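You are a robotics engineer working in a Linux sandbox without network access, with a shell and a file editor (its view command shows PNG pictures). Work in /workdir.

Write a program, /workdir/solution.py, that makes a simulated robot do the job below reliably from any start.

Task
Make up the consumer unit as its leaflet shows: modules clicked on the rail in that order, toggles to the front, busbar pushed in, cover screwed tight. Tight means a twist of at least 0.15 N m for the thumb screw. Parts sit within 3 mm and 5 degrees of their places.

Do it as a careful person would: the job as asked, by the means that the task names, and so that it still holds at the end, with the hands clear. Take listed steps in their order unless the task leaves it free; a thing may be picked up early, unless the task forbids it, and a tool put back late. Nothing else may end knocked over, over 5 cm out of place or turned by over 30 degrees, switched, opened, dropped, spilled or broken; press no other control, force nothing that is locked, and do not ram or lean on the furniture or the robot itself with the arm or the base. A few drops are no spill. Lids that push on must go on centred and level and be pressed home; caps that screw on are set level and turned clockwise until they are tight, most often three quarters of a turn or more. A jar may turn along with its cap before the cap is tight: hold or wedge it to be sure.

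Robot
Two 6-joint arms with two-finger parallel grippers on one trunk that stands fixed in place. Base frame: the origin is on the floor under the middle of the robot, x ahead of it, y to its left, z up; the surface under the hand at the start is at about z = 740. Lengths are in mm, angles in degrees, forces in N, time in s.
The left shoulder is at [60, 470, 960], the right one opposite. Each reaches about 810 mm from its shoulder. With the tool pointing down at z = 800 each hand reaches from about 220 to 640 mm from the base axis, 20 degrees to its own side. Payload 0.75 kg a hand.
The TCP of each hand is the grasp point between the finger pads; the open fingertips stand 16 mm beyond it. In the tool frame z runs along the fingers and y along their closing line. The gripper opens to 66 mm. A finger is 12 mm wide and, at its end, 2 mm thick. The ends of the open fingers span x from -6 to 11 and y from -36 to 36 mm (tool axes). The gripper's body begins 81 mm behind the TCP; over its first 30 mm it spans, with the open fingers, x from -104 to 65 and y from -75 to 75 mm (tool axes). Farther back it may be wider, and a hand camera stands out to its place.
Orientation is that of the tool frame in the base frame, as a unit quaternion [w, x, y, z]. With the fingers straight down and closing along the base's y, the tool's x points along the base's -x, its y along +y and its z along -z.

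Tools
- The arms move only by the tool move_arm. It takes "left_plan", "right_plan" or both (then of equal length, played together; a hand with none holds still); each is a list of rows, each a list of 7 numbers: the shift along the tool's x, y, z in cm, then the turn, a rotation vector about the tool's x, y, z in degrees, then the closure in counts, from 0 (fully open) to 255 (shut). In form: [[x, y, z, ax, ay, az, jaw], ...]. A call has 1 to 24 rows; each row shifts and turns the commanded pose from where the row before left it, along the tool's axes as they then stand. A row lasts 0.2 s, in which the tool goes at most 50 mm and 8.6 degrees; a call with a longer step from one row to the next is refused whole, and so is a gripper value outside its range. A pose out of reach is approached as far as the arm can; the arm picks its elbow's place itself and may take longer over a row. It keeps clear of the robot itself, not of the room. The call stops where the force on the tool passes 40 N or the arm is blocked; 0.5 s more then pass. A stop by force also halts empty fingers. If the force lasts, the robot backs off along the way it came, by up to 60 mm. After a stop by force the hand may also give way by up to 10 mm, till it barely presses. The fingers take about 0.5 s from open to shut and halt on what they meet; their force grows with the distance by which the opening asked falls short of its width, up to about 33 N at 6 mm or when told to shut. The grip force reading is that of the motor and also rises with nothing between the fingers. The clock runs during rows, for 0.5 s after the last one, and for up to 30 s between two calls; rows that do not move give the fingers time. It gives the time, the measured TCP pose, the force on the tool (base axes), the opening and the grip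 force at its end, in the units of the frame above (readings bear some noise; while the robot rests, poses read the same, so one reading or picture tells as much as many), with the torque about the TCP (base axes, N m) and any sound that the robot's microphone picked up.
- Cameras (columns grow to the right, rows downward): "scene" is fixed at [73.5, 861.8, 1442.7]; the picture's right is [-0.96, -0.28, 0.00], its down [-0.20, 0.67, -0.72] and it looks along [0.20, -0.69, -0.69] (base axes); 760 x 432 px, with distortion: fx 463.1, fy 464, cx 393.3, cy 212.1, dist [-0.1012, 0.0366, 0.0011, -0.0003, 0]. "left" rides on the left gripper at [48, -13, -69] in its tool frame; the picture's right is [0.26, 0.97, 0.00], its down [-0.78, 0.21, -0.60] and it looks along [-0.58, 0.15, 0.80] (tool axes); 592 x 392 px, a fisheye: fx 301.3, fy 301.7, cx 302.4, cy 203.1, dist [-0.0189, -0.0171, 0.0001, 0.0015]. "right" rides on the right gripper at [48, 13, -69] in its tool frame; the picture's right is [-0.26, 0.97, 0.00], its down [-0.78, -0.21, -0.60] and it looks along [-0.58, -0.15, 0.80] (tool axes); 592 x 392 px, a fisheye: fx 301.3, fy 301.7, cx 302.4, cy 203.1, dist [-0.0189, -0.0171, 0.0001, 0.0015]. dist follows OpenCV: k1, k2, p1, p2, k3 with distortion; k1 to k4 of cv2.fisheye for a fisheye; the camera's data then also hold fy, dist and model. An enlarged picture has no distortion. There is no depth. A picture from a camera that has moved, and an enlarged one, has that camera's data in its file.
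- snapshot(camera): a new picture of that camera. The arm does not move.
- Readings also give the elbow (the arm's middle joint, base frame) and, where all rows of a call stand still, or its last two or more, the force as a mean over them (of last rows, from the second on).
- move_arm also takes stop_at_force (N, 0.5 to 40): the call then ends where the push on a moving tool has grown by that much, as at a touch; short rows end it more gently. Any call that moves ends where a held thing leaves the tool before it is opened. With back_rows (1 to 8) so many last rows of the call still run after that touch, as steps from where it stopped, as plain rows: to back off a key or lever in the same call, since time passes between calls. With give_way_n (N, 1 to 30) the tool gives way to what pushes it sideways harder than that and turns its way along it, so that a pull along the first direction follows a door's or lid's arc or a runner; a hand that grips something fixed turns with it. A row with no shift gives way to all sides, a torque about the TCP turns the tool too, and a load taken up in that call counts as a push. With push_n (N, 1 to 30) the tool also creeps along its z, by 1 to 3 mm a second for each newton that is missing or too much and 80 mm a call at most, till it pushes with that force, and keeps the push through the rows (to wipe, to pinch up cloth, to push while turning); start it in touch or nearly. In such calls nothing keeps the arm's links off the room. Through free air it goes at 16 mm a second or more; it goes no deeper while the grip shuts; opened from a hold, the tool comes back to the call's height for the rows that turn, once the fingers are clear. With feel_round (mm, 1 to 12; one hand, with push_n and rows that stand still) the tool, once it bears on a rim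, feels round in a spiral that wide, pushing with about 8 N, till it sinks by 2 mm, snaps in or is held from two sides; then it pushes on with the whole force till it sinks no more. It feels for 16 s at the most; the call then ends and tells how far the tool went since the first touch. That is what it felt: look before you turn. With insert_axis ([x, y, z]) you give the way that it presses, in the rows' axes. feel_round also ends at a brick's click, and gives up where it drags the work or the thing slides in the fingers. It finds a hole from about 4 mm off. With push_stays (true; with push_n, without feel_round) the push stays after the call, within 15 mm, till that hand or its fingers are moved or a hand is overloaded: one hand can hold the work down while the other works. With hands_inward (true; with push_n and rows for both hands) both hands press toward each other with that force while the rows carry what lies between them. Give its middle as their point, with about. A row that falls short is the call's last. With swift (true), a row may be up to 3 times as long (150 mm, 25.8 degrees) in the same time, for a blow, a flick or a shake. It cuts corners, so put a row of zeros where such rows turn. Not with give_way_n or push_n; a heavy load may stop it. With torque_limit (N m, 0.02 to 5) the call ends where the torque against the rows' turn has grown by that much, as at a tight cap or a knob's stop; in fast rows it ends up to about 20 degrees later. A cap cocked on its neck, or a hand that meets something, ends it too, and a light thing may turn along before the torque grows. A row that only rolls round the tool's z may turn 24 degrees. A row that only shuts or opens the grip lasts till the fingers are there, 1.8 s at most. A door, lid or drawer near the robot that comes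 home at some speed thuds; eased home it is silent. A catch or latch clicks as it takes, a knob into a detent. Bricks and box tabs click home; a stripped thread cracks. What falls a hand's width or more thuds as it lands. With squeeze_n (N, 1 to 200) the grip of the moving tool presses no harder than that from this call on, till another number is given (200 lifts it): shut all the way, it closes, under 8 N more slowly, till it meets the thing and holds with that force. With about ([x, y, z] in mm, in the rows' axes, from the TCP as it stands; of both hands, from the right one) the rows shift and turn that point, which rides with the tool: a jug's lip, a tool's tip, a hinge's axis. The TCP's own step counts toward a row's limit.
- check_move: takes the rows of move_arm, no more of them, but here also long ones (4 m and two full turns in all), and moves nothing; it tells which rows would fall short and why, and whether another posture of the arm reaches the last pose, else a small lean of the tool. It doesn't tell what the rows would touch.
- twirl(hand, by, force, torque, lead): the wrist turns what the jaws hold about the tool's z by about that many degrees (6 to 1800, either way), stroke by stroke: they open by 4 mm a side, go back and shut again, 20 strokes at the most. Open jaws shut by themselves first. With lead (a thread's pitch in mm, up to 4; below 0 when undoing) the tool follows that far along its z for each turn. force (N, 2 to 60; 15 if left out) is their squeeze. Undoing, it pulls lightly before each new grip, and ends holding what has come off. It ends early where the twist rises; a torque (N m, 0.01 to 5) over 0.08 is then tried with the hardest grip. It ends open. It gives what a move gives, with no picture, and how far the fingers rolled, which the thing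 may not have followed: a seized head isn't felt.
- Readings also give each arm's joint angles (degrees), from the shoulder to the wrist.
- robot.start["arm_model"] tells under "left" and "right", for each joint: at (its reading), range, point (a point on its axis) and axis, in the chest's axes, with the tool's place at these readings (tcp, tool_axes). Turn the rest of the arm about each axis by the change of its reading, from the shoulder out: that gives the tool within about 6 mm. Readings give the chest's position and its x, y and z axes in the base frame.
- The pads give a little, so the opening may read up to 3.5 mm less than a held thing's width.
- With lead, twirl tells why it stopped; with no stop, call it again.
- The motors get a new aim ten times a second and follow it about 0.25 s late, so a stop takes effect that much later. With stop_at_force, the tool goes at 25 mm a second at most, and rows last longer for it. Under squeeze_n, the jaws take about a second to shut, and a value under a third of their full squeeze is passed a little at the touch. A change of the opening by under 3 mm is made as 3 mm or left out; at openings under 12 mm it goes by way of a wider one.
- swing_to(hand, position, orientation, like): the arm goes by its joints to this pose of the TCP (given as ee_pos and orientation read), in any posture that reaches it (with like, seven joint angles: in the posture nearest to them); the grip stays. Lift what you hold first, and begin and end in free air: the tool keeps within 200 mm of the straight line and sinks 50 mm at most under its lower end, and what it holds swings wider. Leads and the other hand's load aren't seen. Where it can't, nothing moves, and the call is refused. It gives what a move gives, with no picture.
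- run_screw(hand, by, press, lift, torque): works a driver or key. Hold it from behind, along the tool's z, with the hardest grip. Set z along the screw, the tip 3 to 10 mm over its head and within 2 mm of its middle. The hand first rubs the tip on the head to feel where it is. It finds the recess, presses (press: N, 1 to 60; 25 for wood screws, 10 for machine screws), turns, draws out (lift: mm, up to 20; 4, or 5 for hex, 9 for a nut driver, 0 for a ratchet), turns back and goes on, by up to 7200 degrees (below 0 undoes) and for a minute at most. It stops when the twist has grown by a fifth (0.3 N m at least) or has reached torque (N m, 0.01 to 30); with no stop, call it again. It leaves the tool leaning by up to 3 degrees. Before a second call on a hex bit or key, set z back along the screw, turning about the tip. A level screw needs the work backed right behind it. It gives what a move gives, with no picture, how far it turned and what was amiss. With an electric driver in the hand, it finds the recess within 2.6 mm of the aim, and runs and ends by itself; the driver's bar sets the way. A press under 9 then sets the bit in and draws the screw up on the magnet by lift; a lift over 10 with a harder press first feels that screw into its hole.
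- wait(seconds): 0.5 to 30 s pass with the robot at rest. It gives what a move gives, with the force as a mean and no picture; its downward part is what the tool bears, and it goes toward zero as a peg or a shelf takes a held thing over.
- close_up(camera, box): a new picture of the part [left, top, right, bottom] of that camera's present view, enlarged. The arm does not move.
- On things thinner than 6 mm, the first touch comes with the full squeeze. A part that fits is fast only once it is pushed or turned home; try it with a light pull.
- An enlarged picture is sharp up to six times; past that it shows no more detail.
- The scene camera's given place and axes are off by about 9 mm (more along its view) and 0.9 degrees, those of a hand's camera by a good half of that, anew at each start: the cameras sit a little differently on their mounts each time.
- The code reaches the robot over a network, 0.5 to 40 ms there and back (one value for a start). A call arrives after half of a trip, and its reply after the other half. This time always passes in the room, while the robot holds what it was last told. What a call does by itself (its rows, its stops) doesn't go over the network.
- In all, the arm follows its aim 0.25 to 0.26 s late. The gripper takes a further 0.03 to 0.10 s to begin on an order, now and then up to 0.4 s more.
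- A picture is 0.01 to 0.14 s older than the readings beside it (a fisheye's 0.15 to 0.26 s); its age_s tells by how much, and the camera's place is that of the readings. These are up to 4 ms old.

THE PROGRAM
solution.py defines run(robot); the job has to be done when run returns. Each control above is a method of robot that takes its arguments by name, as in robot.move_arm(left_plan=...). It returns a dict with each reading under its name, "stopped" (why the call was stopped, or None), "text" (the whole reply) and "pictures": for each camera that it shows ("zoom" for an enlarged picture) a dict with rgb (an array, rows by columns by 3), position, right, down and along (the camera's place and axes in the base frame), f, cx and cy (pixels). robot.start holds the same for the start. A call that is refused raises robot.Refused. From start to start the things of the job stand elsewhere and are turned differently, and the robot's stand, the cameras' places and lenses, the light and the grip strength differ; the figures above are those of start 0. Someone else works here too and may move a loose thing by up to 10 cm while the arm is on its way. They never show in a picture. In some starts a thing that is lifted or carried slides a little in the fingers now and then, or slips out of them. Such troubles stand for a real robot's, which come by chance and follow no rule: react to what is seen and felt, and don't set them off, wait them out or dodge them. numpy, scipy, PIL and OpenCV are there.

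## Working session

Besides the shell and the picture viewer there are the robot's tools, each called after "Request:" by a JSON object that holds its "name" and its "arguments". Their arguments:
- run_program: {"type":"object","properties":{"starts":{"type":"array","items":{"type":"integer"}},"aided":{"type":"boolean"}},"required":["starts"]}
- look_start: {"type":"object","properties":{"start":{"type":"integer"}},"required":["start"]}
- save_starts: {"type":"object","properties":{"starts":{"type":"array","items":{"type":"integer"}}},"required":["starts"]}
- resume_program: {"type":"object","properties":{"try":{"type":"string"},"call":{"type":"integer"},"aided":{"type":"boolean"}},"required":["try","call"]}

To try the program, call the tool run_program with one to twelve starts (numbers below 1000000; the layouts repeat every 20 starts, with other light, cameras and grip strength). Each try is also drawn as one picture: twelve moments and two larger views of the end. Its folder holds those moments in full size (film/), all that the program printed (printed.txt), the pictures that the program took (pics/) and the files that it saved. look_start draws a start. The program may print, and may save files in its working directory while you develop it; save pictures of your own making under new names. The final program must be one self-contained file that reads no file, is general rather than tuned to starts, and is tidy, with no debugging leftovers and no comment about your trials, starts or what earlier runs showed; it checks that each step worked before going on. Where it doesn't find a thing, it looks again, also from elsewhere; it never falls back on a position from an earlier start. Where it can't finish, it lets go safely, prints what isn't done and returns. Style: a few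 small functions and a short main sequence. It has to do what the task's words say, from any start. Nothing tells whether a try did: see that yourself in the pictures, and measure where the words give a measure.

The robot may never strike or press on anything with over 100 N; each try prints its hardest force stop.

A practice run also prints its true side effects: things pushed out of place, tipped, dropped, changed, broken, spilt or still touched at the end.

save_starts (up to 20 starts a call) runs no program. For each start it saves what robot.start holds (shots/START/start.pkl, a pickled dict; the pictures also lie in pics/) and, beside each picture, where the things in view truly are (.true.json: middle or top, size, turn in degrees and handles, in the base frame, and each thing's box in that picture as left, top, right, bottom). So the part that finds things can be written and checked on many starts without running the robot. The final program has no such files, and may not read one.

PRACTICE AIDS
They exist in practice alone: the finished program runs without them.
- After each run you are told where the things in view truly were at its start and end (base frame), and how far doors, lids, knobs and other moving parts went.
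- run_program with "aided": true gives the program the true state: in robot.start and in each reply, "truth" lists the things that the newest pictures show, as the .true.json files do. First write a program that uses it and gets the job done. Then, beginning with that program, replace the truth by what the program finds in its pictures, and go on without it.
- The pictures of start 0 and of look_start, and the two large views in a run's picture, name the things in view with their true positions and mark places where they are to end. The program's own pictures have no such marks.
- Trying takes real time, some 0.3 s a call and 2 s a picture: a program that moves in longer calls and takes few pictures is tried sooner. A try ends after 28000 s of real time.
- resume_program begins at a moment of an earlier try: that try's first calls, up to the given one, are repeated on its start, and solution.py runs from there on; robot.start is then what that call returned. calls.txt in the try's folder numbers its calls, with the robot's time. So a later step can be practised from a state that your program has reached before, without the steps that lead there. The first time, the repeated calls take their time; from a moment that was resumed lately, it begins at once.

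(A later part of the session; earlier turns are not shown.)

```bash
cd /workdir; ls; wc -l src/*.py
```

```text
dev
old
pics
runs
shots
solution.py
src
start0
tmp
  255 src/arm.py
  157 src/bench.py
   63 src/calib.py
   71 src/dbg.py
  149 src/detect.py
   26 src/exp.py
   76 src/geo.py
  345 src/job.py
  186 src/parts.py
  104 src/plan.py
  175 src/vis.py
 1607 total
```

```bash
cd /workdir; cat src/geo.py src/vis.py
```

```text
from collections import namedtuple
from functools import lru_cache
from itertools import islice, product

import cv2
import numpy as np
from numpy.linalg import norm
from scipy.optimize import least_squares
from scipy.spatial.transform import Rotation


# ---------------------------------------------------------------- rigid motions

def turn(x=0.0, y=0.0, z=0.0):
    """The 4x4 pose of a rotation vector in degrees."""
    T = np.eye(4)
    T[:3, :3] = cv2.Rodrigues(np.radians([x, y, z]).astype(float))[0]
    return T


def shift(x=0.0, y=0.0, z=0.0):
    T = np.eye(4)
    T[:3, 3] = x, y, z
    return T


def inv(T):
    out = np.eye(4)
    out[:3, :3] = T[:3, :3].T
    out[:3, 3] = -T[:3, :3].T @ T[:3, 3]
    return out


def apply(T, points):
    """The points as moved by a pose, or by each of a stack of poses."""
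    moved = np.asarray(points, float) @ np.swapaxes(T[..., :3, :3], -1, -2)
    return moved + (T[:3, 3] if T.ndim == 2 else T[..., None, :3, 3])


def rotvec(T):
    return np.degrees(Rotation.from_matrix(T[:3, :3]).as_rotvec())


def gap(A, B):
    """Shift (mm) and turn (degrees) that lead from pose A to pose B, in the outer axes."""
    return np.r_[B[:3, 3] - A[:3, 3], rotvec(B @ inv(A))]


def nudge(T, step):
    """The pose that lies at the given gap from T."""
    out = turn(*step[3:]) @ T
    out[:3, 3] = T[:3, 3] + step[:3]
    return out


def yaw_of(T):
    return np.degrees(np.arctan2(T[1, 0], T[0, 0]))


def box_corners(low, high):
    return np.array(list(product(*zip(low, high))), float)


def unit_vector(v):
    return v / np.linalg.norm(v, axis=-1, keepdims=True)


def swing(a, b):
    """The shortest turn that takes one unit vector to another."""
    axis = np.cross(a, b)
    return turn(*np.degrees(axis / (norm(axis) + 1e-12) * np.arctan2(norm(axis), np.dot(a, b))))


def down(place, yaw, tilt=0.0, roll=0.0):
    """The tool pointing down, its camera looking toward yaw; tilt swings the fingers that way."""
    return shift(*place) @ turn(z=yaw) @ turn(y=180 - tilt) @ turn(x=roll)
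from geo import *


# ---------------------------------------------------------------- pictures and edge fits

class View:
    """An enlarged picture, its camera's pose, and the (shape, pose) pairs that may hide things."""

    def __init__(self, pic, pose, blockers=()):
        self.rgb = np.asarray(pic['rgb'])
        self.img = cv2.GaussianBlur(np.log(self.rgb.astype(np.float32) + 25), (0, 0), 0.8)
        self.f, self.centre = pic['f'], np.array([pic['cx'], pic['cy']])
        self.pose, self.blockers = pose, list(blockers)

    def project(self, P):
        P = (P - self.pose[:3, 3]) @ self.pose[:3, :3]
        return P[..., :2] / np.maximum(P[..., 2:], 1e-3) * self.f + self.centre

    def inside(self, uv):
        return ((uv > 3) & (uv < np.array(self.rgb.shape[1::-1]) - 4)).all(-1)

    def sample(self, uv):
        return cv2.remap(self.img, uv.astype(np.float32), None, cv2.INTER_LINEAR, borderMode=cv2.BORDER_REPLICATE)

    def shows(self, P, others=()):
        """Which of the points are in the picture and not hidden."""
        ok = self.inside(self.project(P))
        for shape, T in [*self.blockers, *others]:
            back = inv(T)
            ok[ok] = ~shape.hides(apply(back, P[ok]), apply(back, self.pose[:3, 3]), 0.6)
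        return ok


class Shape:
    """Edge samples and solid boxes of a thing. Loops run anticlockwise as seen; their tone tells
    whether the inside is darker (-1), brighter (+1), either (0), or by which colour it differs.
    Samples on a round face carry its normal and count only where they lie on the outline."""

    def __init__(self):
        self.P, self.D, self.N, self.tone = np.zeros((4, 0, 3))
        self.boxes = np.zeros((0, 2, 3))

    def add(self, P, D, tone, normal=0.0):
        self.P = np.r_[self.P, P]
        self.D = np.r_[self.D, np.broadcast_to(D, P.shape)]
        self.N = np.r_[self.N, np.broadcast_to(normal, P.shape)]
        self.tone = np.r_[self.tone, np.broadcast_to(tone if np.ndim(tone) else np.array([0.5, 0.5, 1]) * tone, P.shape)]

    def path(self, points, tone=0, step=2.5, normal=0.0):
        points = np.array(points, float)
            n = max(1, int(norm(b - a) / step))
            self.add(a + np.outer((np.arange(n) + 1) / (n + 1), b - a), unit_vector(b - a), tone, normal)

    def rect(self, x0, x1, y0, y1, z, tone=0, step=2.5):
        self.path([(x0, y0, z), (x1, y0, z), (x1, y1, z), (x0, y1, z), (x0, y0, z)], tone, step)

    def ring(self, x, y, z, r, tone=0, n=12):
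        a = np.arange(n) * 2 * np.pi / n
        self.add(np.c_[x + r * np.cos(a), y + r * np.sin(a), z + 0 * a], np.c_[-np.sin(a), np.cos(a), 0 * a], tone)

    def solid(self, x0, x1, y0, y1, z0, z1):
        self.boxes = np.r_[self.boxes, [np.sort([[x0, y0, z0], [x1, y1, z1]], axis=0)]]

    def block(self, x0, x1, y0, y1, z0, z1, tone=0, step=2.5):
        """A solid box with its top and upright edges."""
        self.solid(x0, x1, y0, y1, z0, z1)
        self.rect(*sorted([x0, x1]), *sorted([y0, y1]), z1, tone, step)
        for x in x0, x1:
            for y in y0, y1:
                self.path([(x, y, z0), (x, y, z1)], 0, step)

    def cylinder(self, r, z0, z1, step=1.5):
        for a in np.radians(np.arange(0, 360, 15)):
            x, y = r * np.cos(a), r * np.sin(a)
            self.path([(x, y, z0), (x, y, z1)], 0, step, np.array([x, y, 0]) / r)
            if x > 0.01 and y > 0.01:
                self.solid(-0.95 * x, 0.95 * x, -0.95 * y, 0.95 * y, z0, z1)

    def join(self, other, offset):
        """Takes in another shape that has been fixed to this one at an offset."""
        self.add(other.P + offset, other.D, other.tone, other.N)
        self.boxes = np.r_[self.boxes, other.boxes + offset]
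        buried = ((self.P[:, None] > self.boxes[:, 0] + 0.2) & (self.P[:, None] < self.boxes[:, 1] - 0.2)).all(2).any(1)
        self.P, self.D, self.N, self.tone = (a[~buried] for a in (self.P, self.D, self.N, self.tone))

    def hides(self, P, eye, grow):
        """Which points lie behind one of the boxes, as seen from the eye."""
        ray = (eye - P)[:, None] + 1e-9
        a, b = (self.boxes[:, 0] - grow - P[:, None]) / ray, (self.boxes[:, 1] + grow - P[:, None]) / ray
        near, far = np.minimum(a, b).max(2), np.maximum(a, b).min(2)
        return ((near < far) & (far > 0) & (near < 1)).any(1)

    def seen_from(self, eye):
        """Which samples face the eye."""
        on_outline = np.abs((self.N * unit_vector(eye - self.P)).sum(1)) < 0.14
        return on_outline & ~self.hides(self.P, eye, -0.15)


def edge_marks(view, shape, T, others, reach):
    """For each visible sample: its place on the shape, the edge's normal in the picture, and the
    places along that normal and the strengths of the three best edges within reach pixels."""
    ok = shape.seen_from(apply(inv(T), view.pose[:3, 3]))
    ok[ok] = view.shows(apply(T, shape.P[ok]), others)
    uv = view.project(apply(T, shape.P))
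    along = view.project(apply(T, shape.P + 0.5 * shape.D)) - uv
    length = norm(along, axis=1)
    ok &= length > 0.25 * np.median(length)
    if not ok.any():
        return np.zeros((0, 3)), np.zeros((0, 2)), np.zeros((0, 3)), np.zeros((0, 3))
    uv, along, tone = uv[ok], along[ok] / length[ok, None], shape.tone[ok, None]
    normal = np.c_[along[:, 1], -along[:, 0]]
    steps = np.arange(-reach - 2, reach + 3)
    line = uv[:, None] + steps[:, None] * normal[:, None]
    profile = sum(view.sample(line + s * along[:, None]) for s in (-2, 0, 2)) / 3
    slope = profile[:, 2:] - profile[:, :-2]
    size = norm(slope, axis=2)
    left, mid, right = size[:, :-2], size[:, 1:-1], size[:, 2:]
    strength = ((mid >= left) & (mid > right)) * mid ** 2 / (mid ** 2 + 0.06 ** 2) * (0.7 + np.minimum(mid, 0.3))
    strength = strength * np.where((slope[:, 1:-1] * tone).sum(2) < 0, 1 - np.abs(tone).max(2), 1)
    place = steps[2:-2] + 0.5 * (left - right) / np.minimum(left - 2 * mid + right, -1e-6)
    best = np.argsort(-strength / (1 + (steps[2:-2] / (2 * reach)) ** 2), axis=1)[:, :3]
    place = np.take_along_axis(place, best, 1) + (uv * normal).sum(1, keepdims=True)
    return shape.P[ok], normal, place, np.take_along_axis(strength, best, 1)


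def edge_rows(view, T, marks, sigma):
    """Soft matches of samples to their edges: miss in pixels, weight, and pixels per gap of T."""
    P, normal, place, strength = marks
    P = apply(T, P)
    now = (view.project(P) * normal).sum(1)
    miss = place - now[:, None]
    w = strength * np.exp(-0.5 * np.minimum((miss / sigma) ** 2, 60))
    total = w.sum(1)
    slope = np.stack([(view.project(P + 0.05 * e) * normal).sum(1) - now for e in np.eye(3)], 1) / 0.05
    return np.c_[(w * miss).sum(1) / (total + 1e-12), total / (total + 0.25),
                 slope, np.radians(np.cross(P - T[:3, 3], slope))]


def leeway(T, spread, frame=None):
    """The gaps of T that go with a spread in mm and degrees along and about a frame's axes, as columns."""
    frame = shift(*T[:3, 3]) if frame is None else frame
    A = np.kron(np.eye(2), frame[:3, :3])
    A[:3, 3:] = np.radians(np.cross(frame[:3, :3].T, T[:3, 3] - frame[:3, 3])).T
    return A * spread


def fit(sights, T, loose, reaches=(10, 5, 3), others=(), anchor=None):
    """Refines a pose T on the edges in (view, shape) pairs. It is drawn toward the anchor, the
    less the more leeway it has. Gives the pose and the share of edges found."""
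    anchor = T if anchor is None else anchor
    stiff = np.linalg.inv(loose @ loose.T)

    def rows(sigma):
        return np.vstack([edge_rows(view, T, m, sigma) for (view, _), m in zip(sights, marks)])

    for reach in reaches:
        marks = [edge_marks(view, shape, T, others, reach) for view, shape in sights]
        if sum(len(m[0]) for m in marks) < 15:
            return T, 0.0
        for sigma in np.geomspace(0.6 * reach, max(0.7, 0.2 * reach), 4):
            r = rows(sigma)
            weighed = r[:, 2:].T * r[:, 1] / (1.5 * sigma) ** 2 * min(1, 400 / reach / len(r))
            T = nudge(T, np.linalg.solve(weighed @ r[:, 2:] + stiff, weighed @ r[:, 0] + stiff @ gap(T, anchor)))
    return T, rows(0.9)[:, 1].mean() / 0.8 - 0.004 * gap(T, anchor) @ stiff @ gap(T, anchor)


def best_fit(sights, T, spread, frame=None, tries=12, others=()):
    """The best of several fits that start round T; a clearly good one ends the search."""
    loose, best = leeway(T, spread, frame), (T, 0.0)
    for i, step in enumerate(np.random.default_rng(0).normal(size=(tries, 6)) @ loose.T):
        best = max(best, fit(sights, nudge(T, 0.8 * step * (i > 0)), loose, (20, 10, 5, 3), others, T), key=lambda r: r[1])
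        if best[1] > 0.88:
            break
    return best
```

```bash
cd /workdir; cat src/parts.py src/arm.py
```

```text
from vis import *


# ---------------------------------------------------------------- the kit's parts
# Each has its origin under its middle, x along the rail to the right, y to the back, z up.

RAIL_Y, RAIL_TOP, WALL_TOP, RIB_TOP, POST_TOP = 15.0, 20.0, 21.8, 30.0, 60.0
POST_X, POST_Y = 85.0, -72.0
FOOT, SHOULDER, NOSE_TOP, NOSE = 5.5, 43.6, 63.3, 22.4
PITCH, SEAT_Z, TABLE, BOARD_HEIGHT = 18.0, 14.0, 740.0, 9.0
COVER_TOP, HANDLE_X, HANDLE_Y, HANDLE_TOP = 41.3, 117.2, 3.0, 57.4


def unit_shape():
    s = Shape()
    s.rect(-125, 125, -95, 95, WALL_TOP, 0.7, 5)
    s.rect(-121.3, 121.3, -91.3, 91.3, WALL_TOP, -0.7, 5)
    s.solid(-125, 125, -95, 95, 0, 4)
    s.solid(-105, 105, RAIL_Y - 17.3, RAIL_Y + 17.3, RAIL_TOP - 2, RAIL_TOP)
    for a in -1, 1:
        s.solid(a * 125, a * 121.3, -95, 95, 0, WALL_TOP)
        s.solid(-125, 125, a * 95, a * 91.3, 0, WALL_TOP)
        s.solid(a * POST_X - 5, a * POST_X + 5, POST_Y - 5, POST_Y + 5, 0, POST_TOP)
        s.ring(a * POST_X, POST_Y, POST_TOP, 6.9, 0.7)
        s.ring(a * POST_X, POST_Y, POST_TOP, 2.6, -1)
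        s.block(a * 100.1, a * 103.9, RAIL_Y - 22.3, RAIL_Y + 22.3, RAIL_TOP, 32.9)
        s.path([(-100, RAIL_Y + a * 17.3, RAIL_TOP), (100, RAIL_Y + a * 17.3, RAIL_TOP)], 0, 4)
        s.solid(a * 15, a * 95, 71, 81, 0, 20)
    for x in range(-90, 91, 20):
        s.rect(x - 6, x + 6, RAIL_Y - 2.5, RAIL_Y + 2.5, RAIL_TOP, -1, 2)
    for x in -35, 50:
        s.block(x - 3.5, x + 3.5, -75.8, -27.4, 4, RIB_TOP, 0.5, 4)
    return s


@lru_cache
def module_shape(poles, plain=False):
    s, w = Shape(), poles * PITCH / 2 - 0.3
    s.block(-w, w, -41, 41, FOOT, SHOULDER)
    s.block(-w, w, -NOSE, NOSE, SHOULDER, NOSE_TOP)
    for a in -1, 1:
        s.solid(-w, w, a * 18.2, a * 41, 0, FOOT)
        s.path([(-w, a * 41, 0), (w, a * 41, 0)])
        for x in -w, w:
            s.path([(x, a * 41, FOOT), (x, a * 41, 0), (x, a * 18.2, 0), (x, a * 18.2, FOOT), (x, 0, FOOT)])
    for x in PITCH * (np.arange(poles) - (poles - 1) / 2):
        s.path([(x - 4.7, -41, 19.6), (x + 4.7, -41, 19.6), (x + 4.7, -41, 26.7),
                (x - 4.7, -41, 26.7), (x - 4.7, -41, 19.6)], -1, 1.5)
        for y in [] if plain else [-32.2, 32.2]:
            s.ring(x, y, SHOULDER + 0.1, 4.1, -1)
    if not plain:
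        s.rect(1 - w, w - 1, -20.4, 8.4, NOSE_TOP, -1, 2)
        s.block(2.4 - w, w - 2.4, -15.2, -7.6, NOSE_TOP, 72, 0, 2)
    return s


def busbar_shape():
    s = Shape()
    s.block(-64.6, 64.6, -6.6, 6.6, 0, 14, 0, 2)
    s.rect(-64.6, 64.6, -6.6, 6.6, 0, 0, 4)
    for x in PITCH * np.arange(-3, 4):
        s.path([(x + 2, 7, 7.3), (x + 2, 16.7, 7.3), (x - 2, 16.7, 7.3), (x - 2, 7, 7.3)], (1, -1, 0), 1.2)
    return s


def cover_shape():
    s = Shape()
    s.rect(-125, 125, -95, 95, COVER_TOP, 0.5, 5)
    s.rect(-125, 125, -95, 95, 0, 0, 8)
    s.rect(-100.7, 100.7, -9.2, 39.1, COVER_TOP, 0, 5)
    s.rect(-54.7, 54.7, -66.7, -53.3, COVER_TOP, -1, 3)
    s.solid(-125, 125, -95, -9.2, 0, COVER_TOP)
    s.solid(-125, 125, 39.1, 95, 0, COVER_TOP)
    for a in -1, 1:
        s.solid(a * 100.7, a * 125, -95, 95, 0, COVER_TOP)
        s.ring(a * POST_X, POST_Y, COVER_TOP, 3.75, -1)
        s.block(a * (HANDLE_X - 5), a * (HANDLE_X + 5), HANDLE_Y - 21, HANDLE_Y + 21, COVER_TOP, HANDLE_TOP, -0.5)
    return s


@lru_cache
def screw_shape():
    s = Shape()
    for r, z0, z1 in (2, 0, 12), (6.5, 12, 16), (11.45, 16, 27):
        s.cylinder(r, z0, z1)
    for r, z in (6.5, 12), (11.35, 16), (11.35, 26.9), (10.4, 28):
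        s.ring(0, 0, z, r, 0, int(3 * r))
    return s


def finger_shape(width):
    """Both fingers in the tool's frame."""
    s = Shape()
    for a in -1, 1:
        def at(x, y, z):
            return x, a * (width / 2 + y), z
        s.path([at(16.2, 4.7, -30), at(7.35, 0, 16.4)], 0, 2.3)
        s.path([at(7.35, 0, 16.4), at(-2.35, -0.15, 16.1)], 0, 0.9)
        s.path([at(-2.35, -0.15, 16.1), at(-18.85, 4.33, -30)], 0, 2.3)
        s.path([at(7.35, 1.5, 16.4), at(16.5, 21.9, -30)], 0, 2.3)
        s.path([at(1.1, 1.7, -1.5), at(6.6, 4.7, -30)], 0, 2.8)
    return s


def finger_blocker(width):
    s = Shape()
    for a in -1, 1:
        for up in range(6, 79, 6):
            s.solid(-3 - 0.36 * up, 8 + 0.2 * up, a * width / 2, a * (width / 2 + 2 + 0.45 * up), 16.5 - up, 22.5 - up)
    return s


def hand_points(width):
    """Points on the hull of the fingers, camera, gripper body and wrist, in the tool's frame."""
    up = np.array([0, 5, 12, 25, 40, 60])
    fingers = [np.c_[x, a * (width / 2 + y), 16.4 - up]
               for a in (-1, 1) for x in (-2.5 - 0.36 * up, 7.5 + 0.2 * up) for y in (0 * up, 2 + 0.45 * up)]
    body = list(product(np.linspace(-104, 65, 7), np.linspace(-75, 75, 6), [-81]))
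    return np.vstack([*fingers, body, box_corners((30, -30, -55), (65, 30, -80)),
                      box_corners((-104, -75, -111), (65, 75, -130)), box_corners((-50, -50, -180), (50, 50, -240))])


def board_shape():
    """The kit's board, with its top at z = 0, its two racks and its block for the screws."""
    s = Shape()
    s.rect(-420, 420, -150, 150, 0, 0, 8)
    s.solid(-420, 420, -150, 150, -BOARD_HEIGHT, 0)
    s.solid(163, 412, 40, 110, 0, 14)
    s.solid(163, 367, -95, -25, 0, 14)
    s.block(60, 143, 100, 130, 0, 14)
    return s


Grasp = namedtuple('Grasp', 'pose span opening cost final')


def grasps(tip, along, lean, span, opening, cost=0.0, final=False):
    """The two grasps, one for each side of the camera, that have the fingertips at tip and the
    fingers' flats along a bearing, with the hand leaning that way."""
    return [Grasp(shift(*tip) @ turn(z=along) @ turn(y=lean) @ down((0, 0, 0), yaw) @ shift(-2.5, 0, -16.4),
                  span, opening, cost, final) for yaw in (180, 0)]


class Thing:
    """A part with the ways to grip it, its last known pose, and the poses in which it is found: its
    rests on the board and, besides these, its stands. Its twins are the motions that change nothing."""

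    def __init__(self, name, shape, grasps=(), rests=(np.eye(4),), stands=(), twins=(np.eye(4),)):
        self.name, self.shape, self.grasps, self.pose = name, shape, grasps, None
        self.rests, self.stands, self.twins = rests, stands, np.array(twins)
        self.corners = box_corners(shape.P.min(0), shape.P.max(0))
        self.middle = self.corners.mean(0)


def module(name):
    poles = 2 if name in ('red', 'black') else 1
    w, ways = poles * PITCH / 2 - 0.3, []
    ways += grasps((3.5, 0, 49), 0, 0, 2 * NOSE, 62, 0, True)[:1] + grasps((0, 0, 48), 0, 0, 2 * NOSE, 62)[1:]
    for lean, z, cost in (22, 49, 1), (42, 50.5, 1.5), (55, 51, 2), (68, 52, 2), (90, 57.5, 5), (112, 59.5, 8):
        for side in -1, 1:
            x = side * (max(w - 12, -2) if lean > 80 else -2)
            ways += grasps((x, 0, z), 0, side * lean, 2 * NOSE, 62, cost)
    for lean in 0, -22, 22, -45, 45:
        ways += grasps((0, 0, 40), 90, lean, 2 * w, 2 * w + 15, 3 + abs(lean) / 20)
    rests = [np.eye(4), shift(z=w) @ turn(y=90), shift(z=w) @ turn(y=-90)]
    return Thing(name, module_shape(poles, name == 'blank'), ways, rests)


def busbar():
    ways = [g for lean, x, opening in product((0, -20, 20, -38, 38), (-9, 9), (42, 25))
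            for g in grasps((x, 0, 6), 0, lean, 13.5, opening, abs(lean) / 5 + 3 * (opening < 40), abs(lean) < 30)]
    return Thing('busbar', busbar_shape(), ways)


def cover():
    ways = [grasps((side * HANDLE_X, HANDLE_Y, COVER_TOP + 2.5), side * 90, 0, 10, 30, 0, True) for side in (-1, 1)]
    return Thing('cover', cover_shape(), sum(ways, []))


def screw():
    ways = [g for lean, x, z in [(0, 0, 18), (15, -1, 18), (30, -1.5, 18.5), (45, -2, 19.5), (60, -3, 20.5), (90, -4, 22),
                                 (120, -3, 23.5), (135, -2, 24.5), (150, -1.5, 25), (180, 0, 25)]
            for g in grasps((x, 0, z), 0, lean, 22.6, 36, min(lean, 90) / 15, lean < 65)]
    ways += [g._replace(pose=turn(z=90) @ shift(z=22) @ turn(x=90) @ g.pose) for g in grasps((0, 0, 7), 0, 0, 13.5, 26, 9)]
    rests = [shift(z=11.5) @ turn(y=-90), shift(z=28) @ turn(y=180)]
    return Thing('screw', screw_shape(), ways, rests, [shift(z=2)], [turn(z=a) for a in range(0, 360, 15)])
from parts import *


# ---------------------------------------------------------------- the arms

class Trouble(Exception):
    """A step that did not work."""


class Chain:
    """The six turning joints of an arm, from the robot's arm model."""
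    JOINTS = [0, 1, 3, 4, 5, 6]
    LOW, HIGH = np.array([[-120, -60, 22, -120, 8, -171], [120, 66, 170, 120, 122, 171]])
    CRANK = 11.24           # degrees by which the upper arm is cranked at the elbow

    def __init__(self, start, hand):
        model = start['arm_model'][hand]
        chest = shift(*start['chest position'])
        chest[:3, :3] = np.transpose(start['chest axes'])
        self.home = np.array(model['at'])[self.JOINTS]
        self.points = apply(chest, np.array(model['point'])[self.JOINTS])
        self.axes = unit_vector(np.array(model['axis'])[self.JOINTS] @ chest[:3, :3].T)
        tool = shift(*model['tcp'])
        tool[:3, :3] = Rotation.from_matrix(np.transpose(model['tool_axes'])).as_matrix()
        self.tool = chest @ tool

    def forward(self, q):
        """The tool's pose, and its gap per degree of each joint."""
        T, points, axes = np.eye(4), [], []
        for point, axis, angle in zip(self.points, self.axes, q - self.home):
            points.append(apply(T, point))
            axes.append(T[:3, :3] @ axis)
            step = turn(*(axis * angle))
            step[:3, 3] = point - step[:3, :3] @ point
            T = T @ step
        T = T @ self.tool
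        return T, np.c_[np.radians(np.cross(axes, T[:3, 3] - np.array(points))), axes].T

    def solve(self, T, q):
        """Joint angles near q that put the tool at T, or None."""
        q, scale = np.array(q, float), np.array([1, 1, 1, 3, 3, 3])
        for _ in range(25):
            at, J = self.forward(q)
            miss, J = gap(at, T) * scale, J * scale[:, None]
            if norm(miss) < 0.01:
                return q
            step = np.linalg.solve(J.T @ J + 1e-3 * np.eye(6), J.T @ miss)
            q += step * min(1, 35 / np.abs(step).max())
        return None

    def postures(self, T):
        """The elbow-up joint angles for a stack of tool poses; NaN where there are none in range."""
        shoulder, elbow, wrist = self.points[[1, 2, 4]]
        upper, fore = norm(elbow - shoulder), norm(wrist - elbow)
        w = T[..., :3, 3] - norm(self.tool[:3, 3] - wrist) * T[..., :3, 2] - shoulder
        bearing = np.arctan2(w[..., 1], w[..., 0])
        bend = np.arccos(np.clip(((w ** 2).sum(-1) - upper ** 2 - fore ** 2) / (2 * upper * fore), -1, 1))
        lean = np.arccos(w[..., 2] / norm(w, axis=-1)) - np.arctan2(fore * np.sin(bend), upper + fore * np.cos(bend))
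        M = Rotation.from_euler('yz', np.c_[np.ravel(lean + bend), np.ravel(bearing)]).inv().as_matrix()
        M = M.reshape(*bend.shape, 3, 3) @ T[..., :3, :3]
        hand = self.axes[0, 2]
        q = np.degrees(np.stack([hand * bearing, lean, bend, hand * np.arctan2(M[..., 1, 2], M[..., 0, 2]),
                                 np.arccos(M[..., 2, 2].clip(-1, 1)), hand * np.arctan2(M[..., 2, 1], -M[..., 2, 0])], -1))
        q += [0, -self.CRANK, self.CRANK, 0, 0, 0]
        return np.where(((q > self.LOW) & (q < self.HIGH)).all(-1, keepdims=True), q, np.nan)


class Arm:
    """One arm with its hand and camera. Poses are true ones, as far as calibration tells."""
    PLAY = np.array([0.05, 0.08, 0.1, 0.05, 0.06, 0.05])      # degrees by which a link trails its motor
    STIFFNESS = np.array([2.5, 3.2, 8.8, 1.0, 2.4, 0.2])      # N m per degree

    def __init__(self, robot, hand):
        self.robot, self.hand = robot, hand
        self.chain = Chain(robot.start, hand)
        self.q, self.lead, self.side = self.chain.home.copy(), np.zeros(6), np.zeros(6)
        self.offset, self.flange = np.zeros(6), np.eye(4)
        self.read_mount = inv(self.chain.tool) @ camera_pose(robot.start['pictures'][hand])
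        self.mount = self.read_mount
        self.jaw, self.reply, self.sounds = 0, robot.start, ''
        self.load, self.grasp = None, None       # the thing held, and its pose in the tool's frame
        self.opening = 66                        # wide enough to let go of it

    def reading(self, name):
        return self.reply[f'{self.hand}_{name}']

    @property
    def width(self):
        return self.reading('grip_width')

    @property
    def pose(self):
        return self.pose_at(self.q - self.PLAY * self.side)

    def pose_at(self, q):
        return self.chain.forward(q + self.offset)[0] @ self.flange

    def postures(self, T):
        return self.chain.postures(T @ inv(self.flange)) - self.offset

    def joints_for(self, T, near=None):
        q = self.postures(T) if near is None else near
        q = None if np.isnan(q[0]) else self.chain.solve(T @ inv(self.flange), q + self.offset)
        return None if q is None else q - self.offset

    def call(self, tool, **arguments):
        """Runs one of the robot's tools and notes where the joints have got to."""
        self.reply = getattr(self.robot, tool)(**arguments)
        self.sounds += self.reply.get('heard') or ''
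        T, (w, *v) = shift(*self.reading('ee_pos')), self.reading('orientation')
        T[:3, :3] = Rotation.from_quat([*v, w]).as_matrix()
        before, self.q = self.q, self.chain.solve(T, np.array(self.reading('joint angles'))[Chain.JOINTS])
        self.side = np.clip(self.side + (self.q - before) / self.PLAY, -1, 1)
        self.lead = self.lead - (self.q - before)

    def command(self, joints, **options):
        """Commands a run of joint angles as rows of move_arm."""
        rows, at = [], self.chain.forward(self.q + self.lead)[0]
        for q in joints:
            goal = self.chain.forward(q)[0]
            step = gap(at, goal)
            for left in range(int(max(norm(step[:3]) / 48, norm(step[3:]) / 8.3)) + 1, 0, -1):
                then = nudge(at, gap(at, goal) / left)
                rows.append([*map(float, (inv(at) @ then)[:3, 3] / 10), *map(float, rotvec(inv(at) @ then)), self.jaw])
                at = then
        self.lead = joints[-1] - self.q
        for first in range(0, len(rows), 24):
            self.call('move_arm', **{self.hand + '_plan': rows[first:first + 24]}, **options)
            if self.reply['stopped']:
                self.lead = np.zeros(6)
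                if 'feel_round' in options:
                    return
                raise Trouble(f'the {self.hand} arm was stopped: {self.reply["stopped"]}')

    def band(self, q):
        """The least and the most by which a command can lead a joint that friction still holds."""
        reach = norm(self.chain.forward(q)[0][:2, 3] - self.chain.points[0, :2])
        friction = np.array([0.06, 0.25 + 0.0017 * reach, 0.22, 0.06, 0.06, 0.06])
        sag = np.array([0, 0.6 - 0.003 * reach, 0, 0, 0, 0])
        return sag - friction, sag + friction

    def strain(self, q, force):
        """The degrees by which each command has to lead for the tool to press with the force."""
        return np.asarray(force) @ self.chain.forward(q)[1][:3] / np.radians(1000) / self.STIFFNESS

    def bearing_lead(self, force):
        (low, high), strain = self.band(self.q), self.strain(self.q, force)
        return strain + low + (high - low) * np.clip(0.5 + 5 * strain, 0, 1)

    def press(self, force=(0, 0, 0)):
        """Bears on what the tool touches from where it stands; with no force, lets up."""
        self.command([self.q + self.bearing_lead(force)] * 2)

    def follow(self, joints, rest=1, push=(0, 0, 0), **options):
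        """Takes the links through a run of joint angles, leading each joint by its friction. With
        push, the tool bears with that force on what it touches."""
        joints = list(joints) + [joints[-1]] * rest
        at, aim, commands = self.q - self.PLAY * self.side, self.q + self.lead, []
        for q in joints:
            low, high = self.band(q) + q + np.outer([-1, 1], self.PLAY)
            aim = np.select([q - at > 0.04, q - at < -0.04], [high, low], np.clip(aim, low, high))
            at = np.where(np.abs(q - at) > 0.04, q, at)
            commands.append(aim + self.strain(q, push))
        before = self.q  # dev
        self.command(commands, **options)
        if not np.any(push): print(self.hand, self.load.name if self.load else '-', *np.r_[before, joints[max(0, len(joints) - 5)], joints[-1], commands[-1], self.q, self.side].round(3), file=open('kin.log', 'a'))  # dev
        if not np.any(push):
            self.lead = np.clip(self.lead, *self.band(self.q))

    def bear(self, *poses, rest=5, force=1, **options):
        """Creeps down till the tool bears lightly on something, sliding through the poses meanwhile."""
        axis = [float(v) for v in -self.chain.forward(self.q)[0][2, :3]]
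        self.follow(self.route(poses, 1.5, 0) or [self.q - self.PLAY * self.side], rest, push_n=force, insert_axis=axis, **options)
        self.lead = np.zeros(6) if self.reply['stopped'] else self.bearing_lead((0, 0, -force))

    def raised(self, T, floor):
        """T, lifted if need be so that the hand and its load are above the floor."""
        points = hand_points(66) if self.load is None else np.r_[hand_points(66), apply(self.grasp, self.load.corners)]
        return shift(z=max(0, floor - apply(T, points)[:, 2].min())) @ T

    def route(self, poses, step, floor):
        """Joint angles along straight lines through the poses, eased at both ends of each. All
        but the first and the last line keep above the floor."""
        q, at, joints = self.q, self.pose, []
        for i, T in enumerate(poses):
            if i < len(poses) - 1 and norm(gap(at, T)) < 0.5:
                continue
            goal = self.joints_for(T)
            if goal is None:
                raise Trouble(f'a place is out of the {self.hand} arm\'s reach')
            start, turns = q, np.abs(goal - q).max() * (norm(gap(at, T)[3:]) > 8)
            n = int(max(norm(T[:3, 3] - at[:3, 3]) / step, turns / 6.5)) + 1
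            n += min(n - 1, 2)
            pace = np.cumsum(np.minimum(np.minimum(np.arange(1, n + 1), np.arange(n, 0, -1)), 3.0))
            for share in pace / pace[-1]:
                then = nudge(at, gap(at, T) * share)
                if turns:
                    then[:3, :3] = self.pose_at(start + (goal - start) * share)[:3, :3]
                q = self.joints_for(self.raised(then, floor) if 0 < i < len(poses) - 1 else then, q)
                if q is None:
                    raise Trouble(f'the way is out of the {self.hand} arm\'s reach')
                joints.append(q)
            at = T
        return joints

    def go(self, *poses, step=35, floor=0, **options):
        self.follow(self.route(poses, step, floor), **options)

    def travel(self, T, floor):
        """Goes up, across above the floor, and down to T."""
        self.go(self.raised(self.pose, floor), self.raised(T, floor), T, floor=floor)

    def settle(self, T, within=0.6, tries=4):
        """Corrects the pose till the tool is that near to T."""
        for _ in range(tries):
            if norm(gap(self.pose, T) * [1, 1, 0.5, 1, 1, 0.7]) < within:
                break
            self.go(T)

    def grip(self, width, at_once=True):
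        """Sets the opening, now or with the next move; 0 shuts the fingers on what is between them."""
        self.jaw = int(np.interp(width, [0, 21.9, 42.9, 65.9], [255, 170, 90, 0]))
        if at_once:
            self.command([self.q + self.lead])

    def roll(self, degrees, **options):
        """Turns the last joint alone, clockwise as seen along the fingers. Gives the twist at the end."""
        n = int(abs(degrees) / 24) + 1
        rows = [[0, 0, 0, 0, 0, float(degrees) / n, self.jaw]] * n + [[0, 0, 0, 0, 0, 0, self.jaw]] * 2
        self.lead[5] += degrees * (self.chain.axes[5] @ self.chain.tool[:3, 2])
        self.call('move_arm', **{self.hand + '_plan': rows}, **options)
        if self.reply['stopped']:
            self.lead = np.zeros(6)
        return -self.pose[:3, 2] @ self.reading('ft_torque')

    def picture(self, box):
        pic = self.robot.close_up(camera=self.hand, box=box)['pictures']['zoom']
        self.q = self.chain.solve(camera_pose(pic) @ inv(self.read_mount), self.q)
        return View(pic, self.pose @ self.mount, [(finger_blocker(self.width), self.pose)])

    def look(self, points, margin=15):
        """A picture of the part of the camera's view that holds the points."""
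        P = apply(inv(self.pose @ self.mount), points)
        r = np.hypot(P[:, :1], P[:, 1:2]) + 1e-6
        uv = np.clip(P[:, :2] / r * np.arctan2(r, P[:, 2:]) * 300 + [302, 203], [70, 0], [530, 392])
        low, high = uv.min(0) - margin, uv.max(0) + margin
        half = np.maximum(high - low, 0.8 * (high - low).max().clip(220)) / 2
        middle = np.clip((low + high) / 2, half, [592, 392] - half)
        return self.picture([int(v) for v in np.clip([*(middle - half), *(middle + half)], 0, [592, 392] * 2)])


def camera_pose(pic):
    T = shift(*pic['position'])
    T[:3, :3] = Rotation.from_matrix(np.c_[pic['right'], pic['down'], pic['along']]).as_matrix()
    return T
```

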